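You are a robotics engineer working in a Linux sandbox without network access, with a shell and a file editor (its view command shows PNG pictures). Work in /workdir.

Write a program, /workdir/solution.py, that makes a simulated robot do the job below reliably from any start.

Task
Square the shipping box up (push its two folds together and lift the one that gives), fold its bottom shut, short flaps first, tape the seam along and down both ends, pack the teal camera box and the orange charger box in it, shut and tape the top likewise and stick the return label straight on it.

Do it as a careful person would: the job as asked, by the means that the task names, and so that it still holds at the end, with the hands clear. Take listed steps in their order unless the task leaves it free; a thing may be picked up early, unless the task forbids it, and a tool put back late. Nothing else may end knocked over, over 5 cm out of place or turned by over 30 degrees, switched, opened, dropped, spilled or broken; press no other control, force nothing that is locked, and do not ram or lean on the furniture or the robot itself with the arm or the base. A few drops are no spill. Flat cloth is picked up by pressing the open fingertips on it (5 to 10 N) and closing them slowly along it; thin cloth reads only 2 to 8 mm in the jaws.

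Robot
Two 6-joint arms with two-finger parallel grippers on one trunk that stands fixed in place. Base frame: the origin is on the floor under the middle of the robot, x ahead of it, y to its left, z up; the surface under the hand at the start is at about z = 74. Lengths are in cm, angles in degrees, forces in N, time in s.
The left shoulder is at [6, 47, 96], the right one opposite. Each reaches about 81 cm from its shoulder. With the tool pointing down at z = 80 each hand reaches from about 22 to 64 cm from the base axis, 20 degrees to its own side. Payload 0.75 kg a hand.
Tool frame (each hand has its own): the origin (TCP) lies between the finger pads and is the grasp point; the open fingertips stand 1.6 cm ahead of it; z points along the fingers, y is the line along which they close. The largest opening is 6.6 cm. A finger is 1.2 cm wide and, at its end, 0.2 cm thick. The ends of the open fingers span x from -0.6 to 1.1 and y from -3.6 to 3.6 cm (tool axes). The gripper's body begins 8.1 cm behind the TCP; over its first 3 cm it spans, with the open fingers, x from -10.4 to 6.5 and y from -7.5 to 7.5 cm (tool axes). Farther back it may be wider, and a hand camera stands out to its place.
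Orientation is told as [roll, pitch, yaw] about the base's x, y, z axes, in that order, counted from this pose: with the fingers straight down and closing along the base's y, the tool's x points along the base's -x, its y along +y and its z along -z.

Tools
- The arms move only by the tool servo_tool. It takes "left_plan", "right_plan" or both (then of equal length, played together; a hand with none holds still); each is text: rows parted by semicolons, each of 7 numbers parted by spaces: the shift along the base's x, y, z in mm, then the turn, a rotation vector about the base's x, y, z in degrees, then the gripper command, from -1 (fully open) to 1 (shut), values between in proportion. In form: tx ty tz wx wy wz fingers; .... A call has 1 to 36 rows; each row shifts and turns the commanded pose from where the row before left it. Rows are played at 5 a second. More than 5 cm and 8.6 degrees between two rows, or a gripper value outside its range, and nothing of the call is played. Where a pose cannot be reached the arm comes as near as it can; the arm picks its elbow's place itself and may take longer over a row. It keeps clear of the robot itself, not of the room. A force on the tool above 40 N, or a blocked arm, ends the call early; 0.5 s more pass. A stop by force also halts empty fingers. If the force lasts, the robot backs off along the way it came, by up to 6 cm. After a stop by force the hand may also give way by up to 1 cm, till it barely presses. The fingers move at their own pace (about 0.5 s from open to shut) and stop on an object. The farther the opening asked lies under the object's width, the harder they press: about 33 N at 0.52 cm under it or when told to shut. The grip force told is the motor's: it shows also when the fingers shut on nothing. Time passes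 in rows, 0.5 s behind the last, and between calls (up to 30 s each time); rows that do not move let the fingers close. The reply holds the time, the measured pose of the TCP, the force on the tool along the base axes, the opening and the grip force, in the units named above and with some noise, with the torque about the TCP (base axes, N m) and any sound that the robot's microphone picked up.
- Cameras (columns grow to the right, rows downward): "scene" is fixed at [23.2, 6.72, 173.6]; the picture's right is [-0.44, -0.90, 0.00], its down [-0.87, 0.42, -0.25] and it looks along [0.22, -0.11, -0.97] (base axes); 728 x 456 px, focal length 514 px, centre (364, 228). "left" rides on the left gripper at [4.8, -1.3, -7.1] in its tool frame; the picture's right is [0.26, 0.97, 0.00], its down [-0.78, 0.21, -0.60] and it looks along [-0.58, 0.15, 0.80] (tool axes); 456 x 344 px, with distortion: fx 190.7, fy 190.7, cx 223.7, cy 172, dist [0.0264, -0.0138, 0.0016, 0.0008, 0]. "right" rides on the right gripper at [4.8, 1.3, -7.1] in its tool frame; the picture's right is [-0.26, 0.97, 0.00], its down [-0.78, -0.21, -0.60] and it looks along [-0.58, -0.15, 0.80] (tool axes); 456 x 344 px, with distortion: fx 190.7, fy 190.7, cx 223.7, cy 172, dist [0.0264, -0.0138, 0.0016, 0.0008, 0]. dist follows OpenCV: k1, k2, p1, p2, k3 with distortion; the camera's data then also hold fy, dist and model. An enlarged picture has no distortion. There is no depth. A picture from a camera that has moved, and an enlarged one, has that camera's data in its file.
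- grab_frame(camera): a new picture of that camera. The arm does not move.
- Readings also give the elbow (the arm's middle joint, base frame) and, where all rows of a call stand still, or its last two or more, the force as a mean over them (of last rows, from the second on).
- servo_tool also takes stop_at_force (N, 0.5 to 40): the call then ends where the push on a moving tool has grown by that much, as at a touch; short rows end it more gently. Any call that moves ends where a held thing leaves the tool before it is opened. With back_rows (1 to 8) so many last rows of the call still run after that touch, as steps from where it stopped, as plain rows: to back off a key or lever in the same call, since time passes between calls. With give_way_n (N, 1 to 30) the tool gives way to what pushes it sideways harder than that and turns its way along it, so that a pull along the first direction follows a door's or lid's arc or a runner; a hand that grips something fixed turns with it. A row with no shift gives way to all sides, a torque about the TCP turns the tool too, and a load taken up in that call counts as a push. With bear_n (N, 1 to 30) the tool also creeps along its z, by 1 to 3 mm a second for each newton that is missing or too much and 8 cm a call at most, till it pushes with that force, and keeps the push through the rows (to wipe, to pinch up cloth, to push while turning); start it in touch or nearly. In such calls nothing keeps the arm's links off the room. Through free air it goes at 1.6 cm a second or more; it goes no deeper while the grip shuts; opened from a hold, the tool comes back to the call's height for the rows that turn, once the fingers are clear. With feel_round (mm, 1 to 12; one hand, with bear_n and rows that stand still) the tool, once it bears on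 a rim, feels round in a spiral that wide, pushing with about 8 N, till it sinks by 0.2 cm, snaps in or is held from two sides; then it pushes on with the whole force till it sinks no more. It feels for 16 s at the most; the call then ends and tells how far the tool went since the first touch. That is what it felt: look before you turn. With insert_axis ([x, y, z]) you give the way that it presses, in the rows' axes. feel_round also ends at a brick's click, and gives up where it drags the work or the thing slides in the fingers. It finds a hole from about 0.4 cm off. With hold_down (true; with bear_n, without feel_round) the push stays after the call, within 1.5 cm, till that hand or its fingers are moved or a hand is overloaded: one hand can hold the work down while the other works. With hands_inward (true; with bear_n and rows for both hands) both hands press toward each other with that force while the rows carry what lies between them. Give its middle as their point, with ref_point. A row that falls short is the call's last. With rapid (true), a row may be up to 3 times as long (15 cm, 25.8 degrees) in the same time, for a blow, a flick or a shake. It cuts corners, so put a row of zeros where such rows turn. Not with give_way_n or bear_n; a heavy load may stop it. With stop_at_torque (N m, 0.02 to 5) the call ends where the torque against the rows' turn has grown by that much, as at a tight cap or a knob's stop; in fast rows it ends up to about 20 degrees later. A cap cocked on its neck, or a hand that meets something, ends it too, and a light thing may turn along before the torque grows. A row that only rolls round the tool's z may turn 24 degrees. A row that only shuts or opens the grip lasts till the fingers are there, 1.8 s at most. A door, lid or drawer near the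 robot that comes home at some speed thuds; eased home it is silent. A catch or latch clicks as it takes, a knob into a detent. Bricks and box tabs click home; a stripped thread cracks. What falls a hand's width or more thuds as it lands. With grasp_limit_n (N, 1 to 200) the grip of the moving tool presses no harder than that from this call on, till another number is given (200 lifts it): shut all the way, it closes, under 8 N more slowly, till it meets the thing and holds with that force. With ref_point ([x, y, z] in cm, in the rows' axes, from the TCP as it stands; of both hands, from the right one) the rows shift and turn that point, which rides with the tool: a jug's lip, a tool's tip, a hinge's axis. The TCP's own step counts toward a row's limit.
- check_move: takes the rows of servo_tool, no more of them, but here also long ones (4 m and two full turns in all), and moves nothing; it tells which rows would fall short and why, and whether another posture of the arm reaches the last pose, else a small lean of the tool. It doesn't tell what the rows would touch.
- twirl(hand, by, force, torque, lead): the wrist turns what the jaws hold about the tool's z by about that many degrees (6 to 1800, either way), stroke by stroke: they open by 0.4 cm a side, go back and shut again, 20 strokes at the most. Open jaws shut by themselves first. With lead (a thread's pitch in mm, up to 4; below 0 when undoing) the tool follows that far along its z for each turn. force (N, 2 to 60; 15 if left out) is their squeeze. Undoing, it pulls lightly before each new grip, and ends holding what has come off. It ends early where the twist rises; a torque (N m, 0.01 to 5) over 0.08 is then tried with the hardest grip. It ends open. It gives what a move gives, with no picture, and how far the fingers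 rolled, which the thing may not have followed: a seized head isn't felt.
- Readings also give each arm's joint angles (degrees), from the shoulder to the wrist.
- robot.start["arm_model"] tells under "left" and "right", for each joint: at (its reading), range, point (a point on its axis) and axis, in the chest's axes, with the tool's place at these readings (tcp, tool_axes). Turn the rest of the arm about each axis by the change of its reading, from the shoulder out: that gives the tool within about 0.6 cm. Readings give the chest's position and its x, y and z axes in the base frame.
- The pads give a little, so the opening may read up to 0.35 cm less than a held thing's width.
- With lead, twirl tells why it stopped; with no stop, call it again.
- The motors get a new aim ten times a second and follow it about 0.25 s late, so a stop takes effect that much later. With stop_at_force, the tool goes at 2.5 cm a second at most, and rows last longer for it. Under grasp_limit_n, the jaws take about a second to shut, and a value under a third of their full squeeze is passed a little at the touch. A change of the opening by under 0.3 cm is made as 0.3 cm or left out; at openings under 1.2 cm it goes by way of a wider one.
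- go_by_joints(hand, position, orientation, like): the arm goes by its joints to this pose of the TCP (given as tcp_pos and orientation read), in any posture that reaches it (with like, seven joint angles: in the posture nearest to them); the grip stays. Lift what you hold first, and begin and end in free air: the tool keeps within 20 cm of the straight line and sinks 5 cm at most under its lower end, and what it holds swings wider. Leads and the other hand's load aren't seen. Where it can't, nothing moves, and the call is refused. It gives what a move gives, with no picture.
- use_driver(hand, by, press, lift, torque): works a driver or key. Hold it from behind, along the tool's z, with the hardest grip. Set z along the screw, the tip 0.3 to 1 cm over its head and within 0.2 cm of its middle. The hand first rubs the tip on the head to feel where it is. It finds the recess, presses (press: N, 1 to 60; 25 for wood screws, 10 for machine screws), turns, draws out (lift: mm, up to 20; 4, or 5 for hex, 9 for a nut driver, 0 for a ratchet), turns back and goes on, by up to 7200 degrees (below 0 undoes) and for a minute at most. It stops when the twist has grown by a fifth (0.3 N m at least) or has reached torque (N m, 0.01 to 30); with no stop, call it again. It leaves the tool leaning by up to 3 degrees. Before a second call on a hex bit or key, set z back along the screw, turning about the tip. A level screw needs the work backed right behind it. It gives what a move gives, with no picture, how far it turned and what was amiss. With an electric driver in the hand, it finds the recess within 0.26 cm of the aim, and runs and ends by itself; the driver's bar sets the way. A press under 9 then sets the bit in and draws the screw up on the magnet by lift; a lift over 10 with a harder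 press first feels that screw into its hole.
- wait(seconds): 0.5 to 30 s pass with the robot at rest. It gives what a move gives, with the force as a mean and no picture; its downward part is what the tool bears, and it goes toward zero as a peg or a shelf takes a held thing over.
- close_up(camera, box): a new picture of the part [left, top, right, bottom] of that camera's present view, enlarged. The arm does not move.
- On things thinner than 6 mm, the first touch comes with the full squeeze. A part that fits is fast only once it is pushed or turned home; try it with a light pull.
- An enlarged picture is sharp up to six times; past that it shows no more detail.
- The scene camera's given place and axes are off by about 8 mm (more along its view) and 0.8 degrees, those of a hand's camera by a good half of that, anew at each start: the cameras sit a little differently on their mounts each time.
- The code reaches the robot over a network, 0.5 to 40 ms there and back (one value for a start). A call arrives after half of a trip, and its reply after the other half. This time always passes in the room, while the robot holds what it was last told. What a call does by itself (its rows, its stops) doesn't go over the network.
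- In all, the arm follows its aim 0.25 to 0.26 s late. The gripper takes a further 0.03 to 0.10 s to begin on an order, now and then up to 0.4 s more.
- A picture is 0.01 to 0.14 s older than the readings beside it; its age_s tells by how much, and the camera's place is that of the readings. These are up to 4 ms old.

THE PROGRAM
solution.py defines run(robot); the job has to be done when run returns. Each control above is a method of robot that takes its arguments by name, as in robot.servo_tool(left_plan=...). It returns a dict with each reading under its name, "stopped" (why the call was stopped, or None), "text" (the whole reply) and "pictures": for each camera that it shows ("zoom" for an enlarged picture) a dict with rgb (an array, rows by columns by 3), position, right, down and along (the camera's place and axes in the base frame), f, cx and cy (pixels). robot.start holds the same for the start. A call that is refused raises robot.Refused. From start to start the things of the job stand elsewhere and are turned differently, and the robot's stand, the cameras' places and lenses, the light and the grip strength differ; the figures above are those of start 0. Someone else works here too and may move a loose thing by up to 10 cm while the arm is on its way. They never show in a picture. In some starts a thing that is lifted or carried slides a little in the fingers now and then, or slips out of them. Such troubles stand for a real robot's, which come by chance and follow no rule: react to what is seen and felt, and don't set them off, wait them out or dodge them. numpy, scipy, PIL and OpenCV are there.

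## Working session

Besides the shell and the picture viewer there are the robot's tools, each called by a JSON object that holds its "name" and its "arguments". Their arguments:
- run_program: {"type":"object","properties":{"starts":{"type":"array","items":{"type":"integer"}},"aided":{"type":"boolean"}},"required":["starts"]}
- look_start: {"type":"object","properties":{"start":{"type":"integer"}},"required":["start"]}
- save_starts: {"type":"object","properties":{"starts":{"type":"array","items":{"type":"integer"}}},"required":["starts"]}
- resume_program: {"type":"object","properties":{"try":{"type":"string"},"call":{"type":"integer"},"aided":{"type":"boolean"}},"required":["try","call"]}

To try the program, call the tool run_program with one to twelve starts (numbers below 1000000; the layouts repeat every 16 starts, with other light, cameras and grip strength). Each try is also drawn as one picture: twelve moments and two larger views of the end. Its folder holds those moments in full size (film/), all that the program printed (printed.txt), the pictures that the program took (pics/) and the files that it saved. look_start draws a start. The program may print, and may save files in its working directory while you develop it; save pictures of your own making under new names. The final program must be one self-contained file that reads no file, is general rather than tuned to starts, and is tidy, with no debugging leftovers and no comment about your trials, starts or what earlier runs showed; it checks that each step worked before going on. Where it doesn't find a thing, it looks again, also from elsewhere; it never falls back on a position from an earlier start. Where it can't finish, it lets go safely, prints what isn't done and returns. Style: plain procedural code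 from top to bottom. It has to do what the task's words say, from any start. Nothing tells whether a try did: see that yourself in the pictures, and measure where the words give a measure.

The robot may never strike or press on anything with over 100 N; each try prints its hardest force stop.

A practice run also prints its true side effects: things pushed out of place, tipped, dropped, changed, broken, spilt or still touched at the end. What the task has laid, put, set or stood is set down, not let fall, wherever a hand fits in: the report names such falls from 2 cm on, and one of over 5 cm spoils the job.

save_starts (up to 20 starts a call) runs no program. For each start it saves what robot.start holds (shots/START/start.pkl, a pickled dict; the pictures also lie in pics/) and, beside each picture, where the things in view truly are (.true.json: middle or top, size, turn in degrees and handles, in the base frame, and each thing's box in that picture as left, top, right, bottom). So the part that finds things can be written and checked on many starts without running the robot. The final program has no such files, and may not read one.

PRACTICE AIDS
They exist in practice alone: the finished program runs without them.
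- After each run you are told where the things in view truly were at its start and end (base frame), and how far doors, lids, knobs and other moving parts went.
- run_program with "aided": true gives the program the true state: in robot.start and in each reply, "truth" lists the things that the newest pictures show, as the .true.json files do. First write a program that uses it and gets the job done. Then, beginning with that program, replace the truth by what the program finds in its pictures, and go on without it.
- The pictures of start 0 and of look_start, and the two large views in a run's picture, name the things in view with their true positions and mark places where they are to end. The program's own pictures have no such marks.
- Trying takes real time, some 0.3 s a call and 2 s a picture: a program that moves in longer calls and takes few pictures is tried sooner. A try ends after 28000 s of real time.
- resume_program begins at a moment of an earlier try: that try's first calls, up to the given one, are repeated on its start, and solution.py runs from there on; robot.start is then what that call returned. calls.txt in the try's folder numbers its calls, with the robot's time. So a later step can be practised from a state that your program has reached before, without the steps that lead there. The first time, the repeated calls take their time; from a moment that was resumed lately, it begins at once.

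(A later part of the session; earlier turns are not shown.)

{"name": "run_program", "arguments": {"starts": [2,24,25,13,19,5], "aided": true}}

```text
start 2: the program ran to its end; ended at 629 s after 404 calls; force stops 1, the hardest at 40 N; side effects: none; picture: runs/116_start2/film.png
truly, at the start (base frame, cm): shipping box middle [46.9, -13.6, 74.2], turned -74.0 degrees; teal camera box middle [41.2, 13.5, 76.1], turned 98.0 degrees; shipping box inside top [42.6, -14.8, 82.3], turned -74.0 degrees; orange charger box middle [32.4, 10.2, 75.7], turned 99.0 degrees; return label middle [51.9, 14.9, 81.5], turned -114.0 degrees; shipping box front bottom flap middle [38.1, -16.1, 74.2], turned to 0.0 degrees (shut 90.0, open 0.0); shipping box left bottom flap middle [37.7, -13.1, 74.8], turned to 0.0 degrees (shut 90.0, open 0.0); shipping box back bottom flap middle [42.5, -31.5, 75.1], turned to 0.0 degrees (shut 90.0, open 0.0); shipping box left wall middle [46.1, -10.7, 74.8], turned to 2.0 degrees (shut 90.0, open 0.0); shipping box back wall middle [51.3, -28.9, 75.1], turned to 178.0 degrees (shut 90.0, open 0.0); shipping box left top flap middle [54.5, -8.2, 74.8], turned to 0.0 degrees (shut 90.0, open 0.0); shipping box front top flap middle [55.7, -11.0, 74.2], turned to 0.0 degrees (shut 90.0, open 0.0); shipping box back top flap middle [60.1, -26.4, 75.1], turned to 0.0 degrees (shut 90.0, open 0.0); label feeder middle [54.2, 13.9, 77.7], turned -114.0 degrees
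truly, at the end (base frame, cm): shipping box middle [41.1, -10.6, 76.3], turned -86.0 degrees; teal camera box middle [35.5, 28.3, 76.1], turned 90.0 degrees; shipping box inside top [36.5, -9.3, 84.3], turned -86.0 degrees; orange charger box middle [44.3, 30.3, 75.7], turned 91.0 degrees; return label middle [51.9, 14.9, 81.5], turned -114.0 degrees; shipping box left wall middle [40.9, -7.3, 77.2], turned to 8.1 degrees (shut 90.0, open 0.0); shipping box left top flap middle [49.6, -6.7, 77.2], turned to -0.4 degrees (shut 90.0, open 0.0); shipping box left bottom flap middle [32.2, -7.8, 77.2], turned to -0.0 degrees (shut 90.0, open 0.0); shipping box right wall middle [42.2, -29.0, 81.0], turned to 8.1 degrees (shut 90.0, open 0.0); shipping box front top flap middle [50.2, -10.0, 76.3], turned to 0.5 degrees (shut 90.0, open 0.0); shipping box front bottom flap middle [32.0, -11.2, 76.3], turned to 0.1 degrees (shut 90.0, open 0.0); shipping box back wall middle [42.0, -25.6, 81.9], turned to 171.9 degrees (shut 90.0, open 0.0); shipping box back bottom flap middle [36.8, -25.2, 85.9], turned to -88.2 degrees (shut 90.0, open 0.0); shipping box right top flap middle [50.9, -28.4, 81.0], turned to 0.4 degrees (shut 90.0, open 0.0); shipping box right bottom flap middle [33.5, -29.5, 81.0], turned to 0.0 degrees (shut 90.0, open 0.0); shipping box back top flap middle [51.1, -25.1, 81.9], turned to -0.0 degrees (shut 90.0, open 0.0)
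truly, parts that move: shipping box front bottom flap turns from 90 (shut) to 0 (open) degrees: 0 at the start, 0 to 1.7 on the way, 0.1 at the end; shipping box left bottom flap turns from 90 (shut) to 0 (open) degrees: 0 at the start, 0 to 0.3 on the way, -0 at the end; shipping box back bottom flap turns from 90 (shut) to 0 (open) degrees: 0 at the start, -151.5 to 0.1 on the way, -88.2 at the end; shipping box left wall turns from 90 (shut) to 0 (open) degrees: 2 at the start, 2 to 45.3 on the way, 8.1 at the end; shipping box back wall turns from 90 (shut) to 0 (open) degrees: 178 at the start, 134.7 to 178 on the way, 171.9 at the end; shipping box left top flap turns from 90 (shut) to 0 (open) degrees: 0 at the start, -0.4 to 0 on the way, -0.4 at the end; shipping box front top flap turns from 90 (shut) to 0 (open) degrees: 0 at the start, 0 to 1.6 on the way, 0.5 at the end; shipping box back top flap turns from 90 (shut) to 0 (open) degrees: 0 at the start, -0.2 to 0 on the way, -0 at the end

start 24: the program ran to its end; ended at 478 s after 300 calls; force stops 0; side effects: parcel left is still touched; picture: runs/116_start24/film.png
truly, at the start (base frame, cm): shipping box middle [41.5, -21.5, 74.2], turned -90.0 degrees; teal camera box middle [39.5, 7.5, 76.1], turned -90.0 degrees; shipping box inside top [37.0, -21.5, 82.3], turned -90.0 degrees; orange charger box middle [31.6, 2.5, 75.7], turned -109.0 degrees; return label middle [53.9, 7.5, 81.5], turned -90.0 degrees; shipping box back wall middle [41.5, -37.5, 75.1], turned to 178.0 degrees (shut 90.0, open 0.0); shipping box back top flap middle [50.6, -37.5, 75.1], turned to 0.0 degrees (shut 90.0, open 0.0); shipping box back bottom flap middle [32.4, -37.5, 75.1],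 turned to 0.0 degrees (shut 90.0, open 0.0); label feeder middle [56.5, 7.5, 77.7], turned -90.0 degrees; red tape gun middle [44.5, -60.5, 76.9], turned 10.0 degrees; shipping box left bottom flap middle [32.8, -18.5, 74.8], turned to 0.0 degrees (shut 90.0, open 0.0); shipping box front top flap middle [50.6, -21.5, 74.2], turned to 0.0 degrees (shut 90.0, open 0.0); shipping box left wall middle [41.5, -18.5, 74.8], turned to 2.0 degrees (shut 90.0, open 0.0); shipping box left top flap middle [50.2, -18.5, 74.8], turned to 0.0 degrees (shut 90.0, open 0.0); shipping box front bottom flap middle [32.4, -21.5, 74.2], turned to 0.0 degrees (shut 90.0, open 0.0); shipping box leaflet middle [73.5, -25.5, 87.3], turned -90.0 degrees
truly, at the end (base frame, cm): shipping box middle [38.1, -4.4, 74.2], turned -73.0 degrees; teal camera box middle [36.5, 28.0, 76.1], turned -89.0 degrees; shipping box inside top [33.9, -5.7, 82.3], turned -73.0 degrees; orange charger box middle [44.5, 28.1, 75.7], turned 92.0 degrees; return label middle [53.9, 7.5, 81.5], turned -90.0 degrees; shipping box left wall middle [37.2, -1.5, 74.8], turned to 2.0 degrees (shut 90.0, open 0.0); shipping box left bottom flap middle [28.9, -4.1, 74.8], turned to 0.1 degrees (shut 90.0, open 0.0); shipping box front bottom flap middle [29.4, -7.1, 74.2], turned to 0.1 degrees (shut 90.0, open 0.0); shipping box left top flap middle [45.6, 1.1, 74.8], turned to 0.0 degrees (shut 90.0, open 0.0); shipping box front top flap middle [46.9, -1.7, 74.2], turned to 0.1 degrees (shut 90.0, open 0.0); shipping box back bottom flap middle [37.9, -21.2, 79.2], turned to -86.9 degrees (shut 90.0, open 0.0); shipping box right bottom flap middle [35.5, -25.1, 74.5], turned to 0.6 degrees (shut 90.0, open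 0.0); shipping box back wall middle [42.9, -19.7, 75.1], turned to 178.0 degrees (shut 90.0, open 0.0); shipping box right wall middle [43.8, -22.5, 74.4], turned to 2.0 degrees (shut 90.0, open 0.0); shipping box back top flap middle [51.6, -16.9, 75.1], turned to 0.0 degrees (shut 90.0, open 0.0); label feeder middle [56.5, 7.5, 77.7], turned -90.0 degrees
truly, parts that move: shipping box back wall turns from 90 (shut) to 0 (open) degrees: 178 at the start, 178 to 178 on the way, 178 at the end; shipping box back top flap turns from 90 (shut) to 0 (open) degrees: 0 at the start, 0 to 0 on the way, 0 at the end; shipping box back bottom flap turns from 90 (shut) to 0 (open) degrees: 0 at the start, -153.5 to 0.3 on the way, -86.9 at the end; shipping box left bottom flap turns from 90 (shut) to 0 (open) degrees: 0 at the start, 0 to 0.3 on the way, 0.1 at the end; shipping box front top flap turns from 90 (shut) to 0 (open) degrees: 0 at the start, 0 to 0.1 on the way, 0.1 at the end; shipping box left wall turns from 90 (shut) to 0 (open) degrees: 2 at the start, 2 to 2 on the way, 2 at the end; shipping box left top flap turns from 90 (shut) to 0 (open) degrees: 0 at the start, 0 to 0 on the way, 0 at the end; shipping box front bottom flap turns from 90 (shut) to 0 (open) degrees: 0 at the start, 0 to 0.2 on the way, 0.1 at the end

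start 25: the program ran to its end; ended at 877 s after 407 calls; force stops 0; side effects: parcel back bottom is still touched; parcel left bottom is still touched; picture: runs/116_start25/film.png
truly, at the start (base frame, cm): shipping box middle [36.7, -11.5, 74.2], turned -85.0 degrees; teal camera box middle [40.5, 18.5, 76.1], turned -85.0 degrees; shipping box inside top [32.2, -11.9, 82.3], turned -85.0 degrees; orange charger box middle [29.1, 12.0, 75.7], turned 62.0 degrees; return label middle [50.8, 15.1, 81.5], turned -116.0 degrees; shipping box left wall middle [36.4, -8.5, 74.8], turned to 2.0 degrees (shut 90.0, open 0.0); shipping box left bottom flap middle [27.7, -9.3, 74.8], turned to 0.0 degrees (shut 90.0, open 0.0); shipping box front bottom flap middle [27.6, -12.3, 74.2], turned to 0.0 degrees (shut 90.0, open 0.0); shipping box left top flap middle [45.1, -7.8, 74.8], turned to 0.0 degrees (shut 90.0, open 0.0); shipping box front top flap middle [45.8, -10.7, 74.2], turned to 0.0 degrees (shut 90.0, open 0.0); shipping box back wall middle [38.1, -27.4, 75.1], turned to 178.0 degrees (shut 90.0, open 0.0); shipping box back bottom flap middle [29.0, -28.2, 75.1], turned to 0.0 degrees (shut 90.0, open 0.0); label feeder middle [53.1, 14.0, 77.7], turned -116.0 degrees; shipping box back top flap middle [47.2, -26.6, 75.1], turned to 0.0 degrees (shut 90.0, open 0.0); shipping box leaflet middle [65.9, -16.7, 87.3], turned -90.0 degrees; red tape gun middle [44.9, -47.2, 76.9], turned 1.0 degrees
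truly, at the end (base frame, cm): shipping box middle [34.0, 1.2, 89.7], turned -42.0 degrees; teal camera box middle [37.0, 27.8, 76.1], turned -90.0 degrees; shipping box inside top [39.9, 7.8, 92.4], turned -42.0 degrees; orange charger box middle [45.7, 31.2, 75.7], turned -89.0 degrees; return label middle [50.8, 15.2, 81.5], turned -116.0 degrees; shipping box front bottom flap middle [36.3, 3.9, 97.8], turned to 27.8 degrees (shut 90.0, open 0.0); shipping box left bottom flap middle [34.6, 12.2, 91.7], turned to 103.0 degrees (shut 90.0, open 0.0); shipping box back bottom flap middle [43.1, 10.5, 92.2], turned to 90.3 degrees (shut 90.0, open 0.0); shipping box left wall middle [31.2, 14.4, 88.0], turned to 87.6 degrees (shut 90.0, open 0.0); shipping box right bottom flap middle [45.6, 3.0, 92.6], turned to 91.2 degrees (shut 90.0, open 0.0); shipping box back wall middle [45.2, 12.7, 86.5], turned to 92.4 degrees (shut 90.0, open 0.0); shipping box front top flap middle [32.8, -0.2, 80.7], turned to 0.0 degrees (shut 90.0, open 0.0); shipping box right wall middle [47.9, -0.5, 88.1], turned to 87.6 degrees (shut 90.0, open 0.0); shipping box left top flap middle [30.1, 13.1, 79.4], turned to 0.2 degrees (shut 90.0, open 0.0); shipping box back top flap middle [43.4, 10.7, 77.8], turned to 12.7 degrees (shut 90.0, open 0.0); label feeder middle [53.1, 14.0, 77.7], turned -116.0 degrees
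truly, parts that move: shipping box left wall turns from 90 (shut) to 0 (open) degrees: 2 at the start, 2 to 131 on the way, 87.6 at the end; shipping box left bottom flap turns from 90 (shut) to 0 (open) degrees: 0 at the start, -0.9 to 146.3 on the way, 103 at the end; shipping box front bottom flap turns from 90 (shut) to 0 (open) degrees: 0 at the start, -0.4 to 52 on the way, 27.8 at the end; shipping box left top flap turns from 90 (shut) to 0 (open) degrees: 0 at the start, -0.5 to 0.4 on the way, 0.2 at the end; shipping box front top flap turns from 90 (shut) to 0 (open) degrees: 0 at the start, -2.3 to 3.9 on the way, 0 at the end; shipping box back wall turns from 90 (shut) to 0 (open) degrees: 178 at the start, 49 to 178 on the way, 92.4 at the end; shipping box back bottom flap turns from 90 (shut) to 0 (open) degrees: 0 at the start, -148.7 to 90.3 on the way, 90.3 at the end; shipping box back top flap turns from 90 (shut) to 0 (open) degrees: 0 at the start, -1.6 to 18.1 on the way, 12.7 at the end

start 13: the program ran to its end; ended at 947 s after 462 calls; force stops 0; side effects: parcel left bottom is still touched; parcel back bottom is still touched; picture: runs/116_start13/film.png
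truly, at the start (base frame, cm): teal camera box middle [46.2, 13.9, 76.1], turned 179.0 degrees; shipping box inside top [45.3, -10.2, 82.3], turned -94.0 degrees; orange charger box middle [33.9, 19.7, 75.7], turned -175.0 degrees; return label middle [61.1, 14.5, 81.5], turned -89.0 degrees; shipping box left bottom flap middle [41.2, -6.9, 74.8], turned to 0.0 degrees (shut 90.0, open 0.0); shipping box front bottom flap middle [40.6, -9.9, 74.2], turned to 0.0 degrees (shut 90.0, open 0.0); shipping box back bottom flap middle [39.5, -25.8, 75.1], turned to 0.0 degrees (shut 90.0, open 0.0); shipping box left wall middle [50.0, -7.5, 74.8], turned to 2.0 degrees (shut 90.0, open 0.0); shipping box back wall middle [48.6, -26.4, 75.1], turned to 178.0 degrees (shut 90.0, open 0.0); label feeder middle [63.7, 14.5, 77.7], turned -89.0 degrees; shipping box left top flap middle [58.7, -8.1, 74.8], turned to 0.0 degrees (shut 90.0, open 0.0); shipping box front top flap middle [58.9, -11.1, 74.2], turned to 0.0 degrees (shut 90.0, open 0.0)
truly, at the end (base frame, cm): shipping box middle [38.4, -5.0, 87.2], turned 0.0 degrees; teal camera box middle [44.2, 28.7, 76.1], turned -91.0 degrees; shipping box inside top [38.4, 3.3, 91.5], turned 0.0 degrees; orange charger box middle [36.5, 28.5, 75.7], turned -91.0 degrees; return label middle [61.1, 14.5, 81.5], turned -89.0 degrees; shipping box left bottom flap middle [31.4, 3.2, 91.1], turned to 99.2 degrees (shut 90.0, open 0.0); shipping box front bottom flap middle [38.4, -3.1, 95.9], turned to 25.3 degrees (shut 90.0, open 0.0); shipping box back bottom flap middle [38.7, 7.4, 92.1], turned to 90.4 degrees (shut 90.0, open 0.0); shipping box left wall middle [27.4, 3.3, 87.1], turned to 89.0 degrees (shut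 90.0, open 0.0); shipping box right bottom flap middle [45.7, 3.3, 91.5], turned to 93.3 degrees (shut 90.0, open 0.0); shipping box back wall middle [38.7, 11.4, 87.0], turned to 91.0 degrees (shut 90.0, open 0.0); shipping box front top flap middle [38.4, -5.0, 78.0], turned to 0.5 degrees (shut 90.0, open 0.0); shipping box left top flap middle [27.4, 3.2, 78.3], turned to 0.6 degrees (shut 90.0, open 0.0); shipping box right wall middle [49.8, 3.2, 87.1], turned to 89.0 degrees (shut 90.0, open 0.0); shipping box back top flap middle [38.7, 10.5, 78.0], turned to 11.5 degrees (shut 90.0, open 0.0); shipping box right top flap middle [49.7, 3.1, 78.3], turned to 1.0 degrees (shut 90.0, open 0.0)
truly, parts that move: shipping box left bottom flap turns from 90 (shut) to 0 (open) degrees: 0 at the start, -1.4 to 146.2 on the way, 99.2 at the end; shipping box front bottom flap turns from 90 (shut) to 0 (open) degrees: 0 at the start, -2.1 to 50.2 on the way, 25.3 at the end; shipping box back bottom flap turns from 90 (shut) to 0 (open) degrees: 0 at the start, -148.4 to 90.4 on the way, 90.4 at the end; shipping box left wall turns from 90 (shut) to 0 (open) degrees: 2 at the start, 2 to 133.5 on the way, 89 at the end; shipping box back wall turns from 90 (shut) to 0 (open) degrees: 178 at the start, 46.5 to 178 on the way, 91 at the end; shipping box left top flap turns from 90 (shut) to 0 (open) degrees: 0 at the start, -0.9 to 0.6 on the way, 0.6 at the end; shipping box front top flap turns from 90 (shut) to 0 (open) degrees: 0 at the start, -1.8 to 3.3 on the way, 0.5 at the end; shipping box back top flap turns from 90 (shut) to 0 (open) degrees: 0 at the start, 0 to 18.1 on the way, 11.5 at the end

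start 19: the program ran to its end; ended at 1721 s after 854 calls; force stops 0; side effects: parcel back top is still touched; picture: runs/116_start19/film.png
truly, at the start (base frame, cm): shipping box middle [41.5, 0.0, 74.2], turned -70.0 degrees; teal camera box middle [47.2, 26.9, 76.1], turned -158.0 degrees; shipping box inside top [37.3, -1.5, 82.3], turned -70.0 degrees; orange charger box middle [33.0, 24.6, 75.7], turned 14.0 degrees; return label middle [61.4, 30.5, 81.5], turned -112.0 degrees; shipping box left bottom flap middle [32.3, -0.1, 74.8], turned to 0.0 degrees (shut 90.0, open 0.0); label feeder middle [63.8, 29.5, 77.7], turned -112.0 degrees; shipping box front bottom flap middle [32.9, -3.1, 74.2], turned to 0.0 degrees (shut 90.0, open 0.0); shipping box left wall middle [40.5, 2.8, 74.8], turned to 2.0 degrees (shut 90.0, open 0.0); shipping box left top flap middle [48.7, 5.8, 74.8], turned to 0.0 degrees (shut 90.0, open 0.0); shipping box back bottom flap middle [38.3, -18.2, 75.1], turned to 0.0 degrees (shut 90.0, open 0.0); shipping box front top flap middle [50.1, 3.0, 74.2], turned to 0.0 degrees (shut 90.0, open 0.0); shipping box back wall middle [46.9, -15.1, 75.1], turned to 178.0 degrees (shut 90.0, open 0.0); shipping box back top flap middle [55.5, -12.0, 75.1], turned to 0.0 degrees (shut 90.0, open 0.0)
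truly, at the end (base frame, cm): shipping box middle [50.3, -14.2, 79.2], turned -158.0 degrees; teal camera box middle [42.9, -9.5, 76.8], turned -69.0 degrees; orange charger box middle [48.8, -7.0, 76.2], turned 111.0 degrees; return label middle [61.4, 30.5, 81.5], turned -112.0 degrees; shipping box right top flap middle [41.0, -9.4, 83.9], turned to 90.0 degrees (shut 90.0, open 0.0); shipping box back top flap middle [46.2, -2.6, 84.3], turned to 90.3 degrees (shut 90.0, open 0.0); shipping box right wall middle [37.1, -10.8, 79.2], turned to 92.1 degrees (shut 90.0, open 0.0); shipping box back wall middle [44.6, 1.1, 79.2], turned to 87.9 degrees (shut 90.0, open 0.0); shipping box front top flap middle [48.8, -10.5, 84.3], turned to 90.0 degrees (shut 90.0, open 0.0); shipping box left top flap middle [54.0, -3.7, 83.9], turned to 90.0 degrees (shut 90.0, open 0.0); red tape gun middle [59.9, -41.9, 76.9], turned 19.0 degrees; shipping box left wall middle [57.8, -2.3, 79.2], turned to 92.1 degrees (shut 90.0, open 0.0); shipping box leaflet middle [77.9, -13.1, 87.3], turned -89.0 degrees; label feeder middle [63.8, 29.5, 77.7], turned -112.0 degrees
truly, parts that move: shipping box left bottom flap turns from 90 (shut) to 0 (open) degrees: 0 at the start, -2.3 to 139.4 on the way, 89.7 at the end; shipping box front bottom flap turns from 90 (shut) to 0 (open) degrees: 0 at the start, -1.7 to 90.4 on the way, 90 at the end; shipping box left wall turns from 90 (shut) to 0 (open) degrees: 2 at the start, 2 to 134.1 on the way, 92.1 at the end; shipping box left top flap turns from 90 (shut) to 0 (open) degrees: 0 at the start, -0.6 to 146.3 on the way, 90 at the end; shipping box back bottom flap turns from 90 (shut) to 0 (open) degrees: 0 at the start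, -153.2 to 90.3 on the way, 90 at the end; shipping box front top flap turns from 90 (shut) to 0 (open) degrees: 0 at the start, -33.5 to 90.3 on the way, 90 at the end; shipping box back wall turns from 90 (shut) to 0 (open) degrees: 178 at the start, 45.9 to 178 on the way, 87.9 at the end; shipping box back top flap turns from 90 (shut) to 0 (open) degrees: 0 at the start, -32.2 to 90.3 on the way, 90.3 at the end

start 5: the program ran to its end; ended at 1949 s after 944 calls; force stops 0; side effects: none; picture: runs/116_start5/film.png
truly, at the start (base frame, cm): teal camera box middle [47.9, 23.3, 76.1], turned 136.0 degrees; shipping box inside top [41.5, 0.2, 82.3], turned -107.0 degrees; orange charger box middle [35.1, 18.8, 75.7], turned -146.0 degrees; return label middle [62.1, 21.7, 81.5], turned -84.0 degrees; shipping box back bottom flap middle [32.3, -13.8, 75.1], turned to 0.0 degrees (shut 90.0, open 0.0); shipping box front bottom flap middle [37.0, 1.5, 74.2], turned to 0.0 degrees (shut 90.0, open 0.0); shipping box back wall middle [41.0, -16.4, 75.1], turned to 178.0 degrees (shut 90.0, open 0.0); shipping box left bottom flap middle [38.3, 4.3, 74.8], turned to 0.0 degrees (shut 90.0, open 0.0); shipping box left wall middle [46.6, 1.7, 74.8], turned to 2.0 degrees (shut 90.0, open 0.0); shipping box back top flap middle [49.8, -19.1, 75.1], turned to 0.0 degrees (shut 90.0, open 0.0); shipping box front top flap middle [54.5, -3.8, 74.2], turned to 0.0 degrees (shut 90.0, open 0.0); shipping box left top flap middle [55.0, -0.8, 74.8], turned to 0.0 degrees (shut 90.0, open 0.0); label feeder middle [64.7, 22.0, 77.7], turned -84.0 degrees
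truly, at the end (base frame, cm): shipping box middle [42.2, -19.2, 79.2], turned 174.0 degrees; teal camera box middle [37.5, -11.5, 76.8], turned 86.0 degrees; shipping box inside top [43.1, -11.0, 74.8], turned 174.0 degrees; orange charger box middle [44.1, -12.0, 76.2], turned -96.0 degrees; return label middle [42.9, -15.0, 84.5], turned -96.0 degrees; shipping box front top flap middle [42.6, -15.1, 84.3], turned to 90.2 degrees (shut 90.0, open 0.0); shipping box right top flap middle [36.3, -10.4, 83.9], turned to 89.9 degrees (shut 90.0, open 0.0); shipping box left top flap middle [50.5, -11.7, 83.8], turned to 91.2 degrees (shut 90.0, open 0.0); shipping box back top flap middle [44.1, -7.0, 84.3], turned to 90.0 degrees (shut 90.0, open 0.0); shipping box right wall middle [32.3, -9.8, 79.2], turned to 92.0 degrees (shut 90.0, open 0.0); red tape gun middle [51.3, -43.3, 76.9], turned -13.0 degrees; shipping box front bottom flap middle [42.6, -15.1, 74.2], turned to 90.0 degrees (shut 90.0, open 0.0); shipping box left wall middle [54.5, -12.3, 79.2], turned to 92.0 degrees (shut 90.0, open 0.0)
truly, parts that move: shipping box back bottom flap turns from 90 (shut) to 0 (open) degrees: 0 at the start, -148.4 to 90.3 on the way, 90 at the end; shipping box front bottom flap turns from 90 (shut) to 0 (open) degrees: 0 at the start, 0 to 90.3 on the way, 90 at the end; shipping box back wall turns from 90 (shut) to 0 (open) degrees: 178 at the start, 48.5 to 178 on the way, 88 at the end; shipping box left bottom flap turns from 90 (shut) to 0 (open) degrees: 0 at the start, -3.4 to 142.3 on the way, 89.7 at the end; shipping box left wall turns from 90 (shut) to 0 (open) degrees: 2 at the start, 2 to 131.5 on the way, 92 at the end; shipping box back top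 flap turns from 90 (shut) to 0 (open) degrees: 0 at the start, -32.2 to 90.3 on the way, 90 at the end; shipping box front top flap turns from 90 (shut) to 0 (open) degrees: 0 at the start, -33.2 to 90.4 on the way, 90.2 at the end; shipping box left top flap turns from 90 (shut) to 0 (open) degrees: 0 at the start, -0.6 to 150.6 on the way, 91.2 at the end
```

```bash
cd /workdir; ./s 116_start5 60 130 | tail -48
```

```text
[408] tape False [(5, 0), (6, 1), (2, 1)] grip 33
Trouble: the tape does not take
[453] saw slr 42.7 -10.3 178 q=0.27/0.95 w92 f90 90 90 90 | T c=42.4 -18.9 87.1 y-2 t90 bF=90 bK=90 bL=90 bR=91 tF=0 tL=-0 wL=92
[465] saw s 42.5 -10.3 179 q=0.24/0.65 w92 f90 90 90 90 | T c=42.4 -18.7 87.1 y-2 t90 bF=90 bK=90 bL=90 bR=91 tF=-0 tK=9 tL=-0 wL=
[472] saw sr 42.5 -10.4 178 q=0.26/0.78 w92 f90 90 90 90 | T c=42.4 -18.7 87.1 y-2 t90 bF=90 bK=90 bL=90 bR=91 tF=-0 tK=9 tL=-0 wL
[476] saw tape sr 47.9 -42.3 -10 q=0.43/1.00  | T 47.8 -42.5 76.9 y-10.0 t0
[518] >> heard: snap @ tape/tape_seam/tape_seam:1757
[519] tape True [(3, 0), (10, 0), (2, 1)] grip 33
[532] saw slr 43.9 -10.4 179 q=0.23/0.97 w92 f90 90 90 90 | T c=43.9 -18.9 87.1 y-1 t90 bF=90 bK=90 bL=90 bR=91 tL=-0 wL=92
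MARK turn_upright 532 t=1048
[557] saw slr 40.6 -8.2 178 q=0.35/0.99 w90 f0 0 6 0 | T c=40.1 -16.5 79.2 y179 t90 bF=90 tK=7 tL=-0 wL=92
MARK open_top 557 t=1110
[579] saw slr 40.7 1.3 180 q=0.36/0.94 w88 f-27 0 -27 0 | T c=40.2 -7.1 79.2 y180 t90 tF=-27 tK=-27 tL=-0
MARK pack_teal 579 t=1166
[610] saw slr 40.8 1.3 181 q=0.35/0.97 w88 f-27 0 -27 0 | T c=40.4 -7.1 79.2 y-180 t90 tF=-27 tK=-27 tL=-0
MARK pack_orange 613 t=1218
[645] saw slr 40.8 1.3 180 q=0.34/0.97 w88 f-27 0 -27 0 | T c=40.4 -7.1 79.2 y-180 t90 tF=-27 tK=-27
[648] saw orange slr 41.5 0.4 91 q=0.23/1.00  | T 41.7 0.3 76.3 y-89.0 t4
MARK seal_top 648 t=1271
[666] saw slr 43.8 -11.2 174 q=0.37/0.97 w88 f-27 0 -27 0 | T c=42.5 -19.5 79.2 y174 t90 bF=90 bR=90 tF=-27 tK=-27 wL=92
[697] saw s 43.6 -10.9 175 q=0.32/0.67 w88 f90 90 90 90 | T c=42.3 -19.2 79.2 y174 t90 bF=90 bK=90 bL=90 tF=90 tK=85 tL=92 tR=90 w
[704] saw sr 43.6 -11.0 175 q=0.32/0.77 w88 f81 90 90 90 | T c=42.3 -19.2 79.2 y174 t90 bF=90 bK=90 bL=90 tF=90 tK=85 tL=92 tR=90 
[708] saw tape sr 48.1 -43.0 -11 q=0.43/0.97  | T 48.1 -43.2 76.9 y-12.0 t0
[741] >> heard: snap, rip @ tape/tape_seam/tape_seam:1757
[742] >> heard: snap, rip @ tape/tape_seam/tape_seam:1757
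[765] >> heard: snap, rip @ tape/tape_seam/tape_seam:1757
[767] >> heard: snap @ tape/tape_seam/tape_seam:1757
[768] tape False [(5, 2), (11, 0), (3, 2)] grip 33
[775] >> heard: snap, rip @ tape/tape_seam/tape_seam:1757
[797] >> heard: snap, rip @ tape/tape_seam/tape_seam:1757
[800] >> heard: snap @ tape/tape_seam/tape_seam:1757
[801] tape False [(4, 1), (11, 0), (3, 2)] grip 33
[814] saw slr 43.5 -10.7 174 q=0.22/1.00 w88 f90 90 90 90 | T c=42.2 -19.2 79.2 y174 t90 bF=90 tF=90 tK=90 tL=91 tR=90 wL=92
Trouble: the tape has not run all the way
[818] saw slr 43.5 -10.8 174 q=0.22/1.00 w88 f90 90 90 90 | T c=42.2 -19.2 79.2 y174 t90 bF=90 tF=90 tK=90 tL=91 tR=90 wL=92
[830] saw s 43.4 -10.9 175 q=0.23/0.66 w88 f90 90 90 90 | T c=42.2 -19.2 79.2 y174 t90 bF=90 bK=90 bL=90 tF=90 tK=90 tL=91 tR=90 w
[837] saw sr 43.4 -11.2 174 q=0.23/0.80 w88 f90 90 90 90 | T c=42.2 -19.2 79.2 y174 t90 bF=90 bK=90 bL=90 tF=90 tK=90 tL=91 tR=90 
[841] saw tape sr 50.4 -42.8 -13 q=0.43/0.96  | T 50.3 -43.0 76.9 y-13.0 t0
[880] >> heard: snap, rip @ tape/tape_seam/tape_seam:1757
[882] >> heard: snap @ tape/tape_seam/tape_seam:1757
[883] tape True [(3, 0), (11, 0), (3, 2)] grip 33
[896] saw slr 43.5 -10.7 175 q=0.21/1.00 w88 f90 90 90 90 | T c=42.2 -19.2 79.2 y174 t90 bF=90 tF=90 tK=90 tL=91 tR=90 wL=92
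MARK put_label 896 t=1819
[901] label_waits True q=0.48
[913] label_waits False q=0.46
[939] saw slr 43.5 -10.8 174 q=0.27/1.00 w88 f90 90 90 90 | T c=42.2 -19.2 79.2 y174 t90 bF=90 tF=90 tK=90 tL=91 tR=90 wL=92
[943] label_on_box 0.0 q=0.56
MARK end 943 t=1947
```

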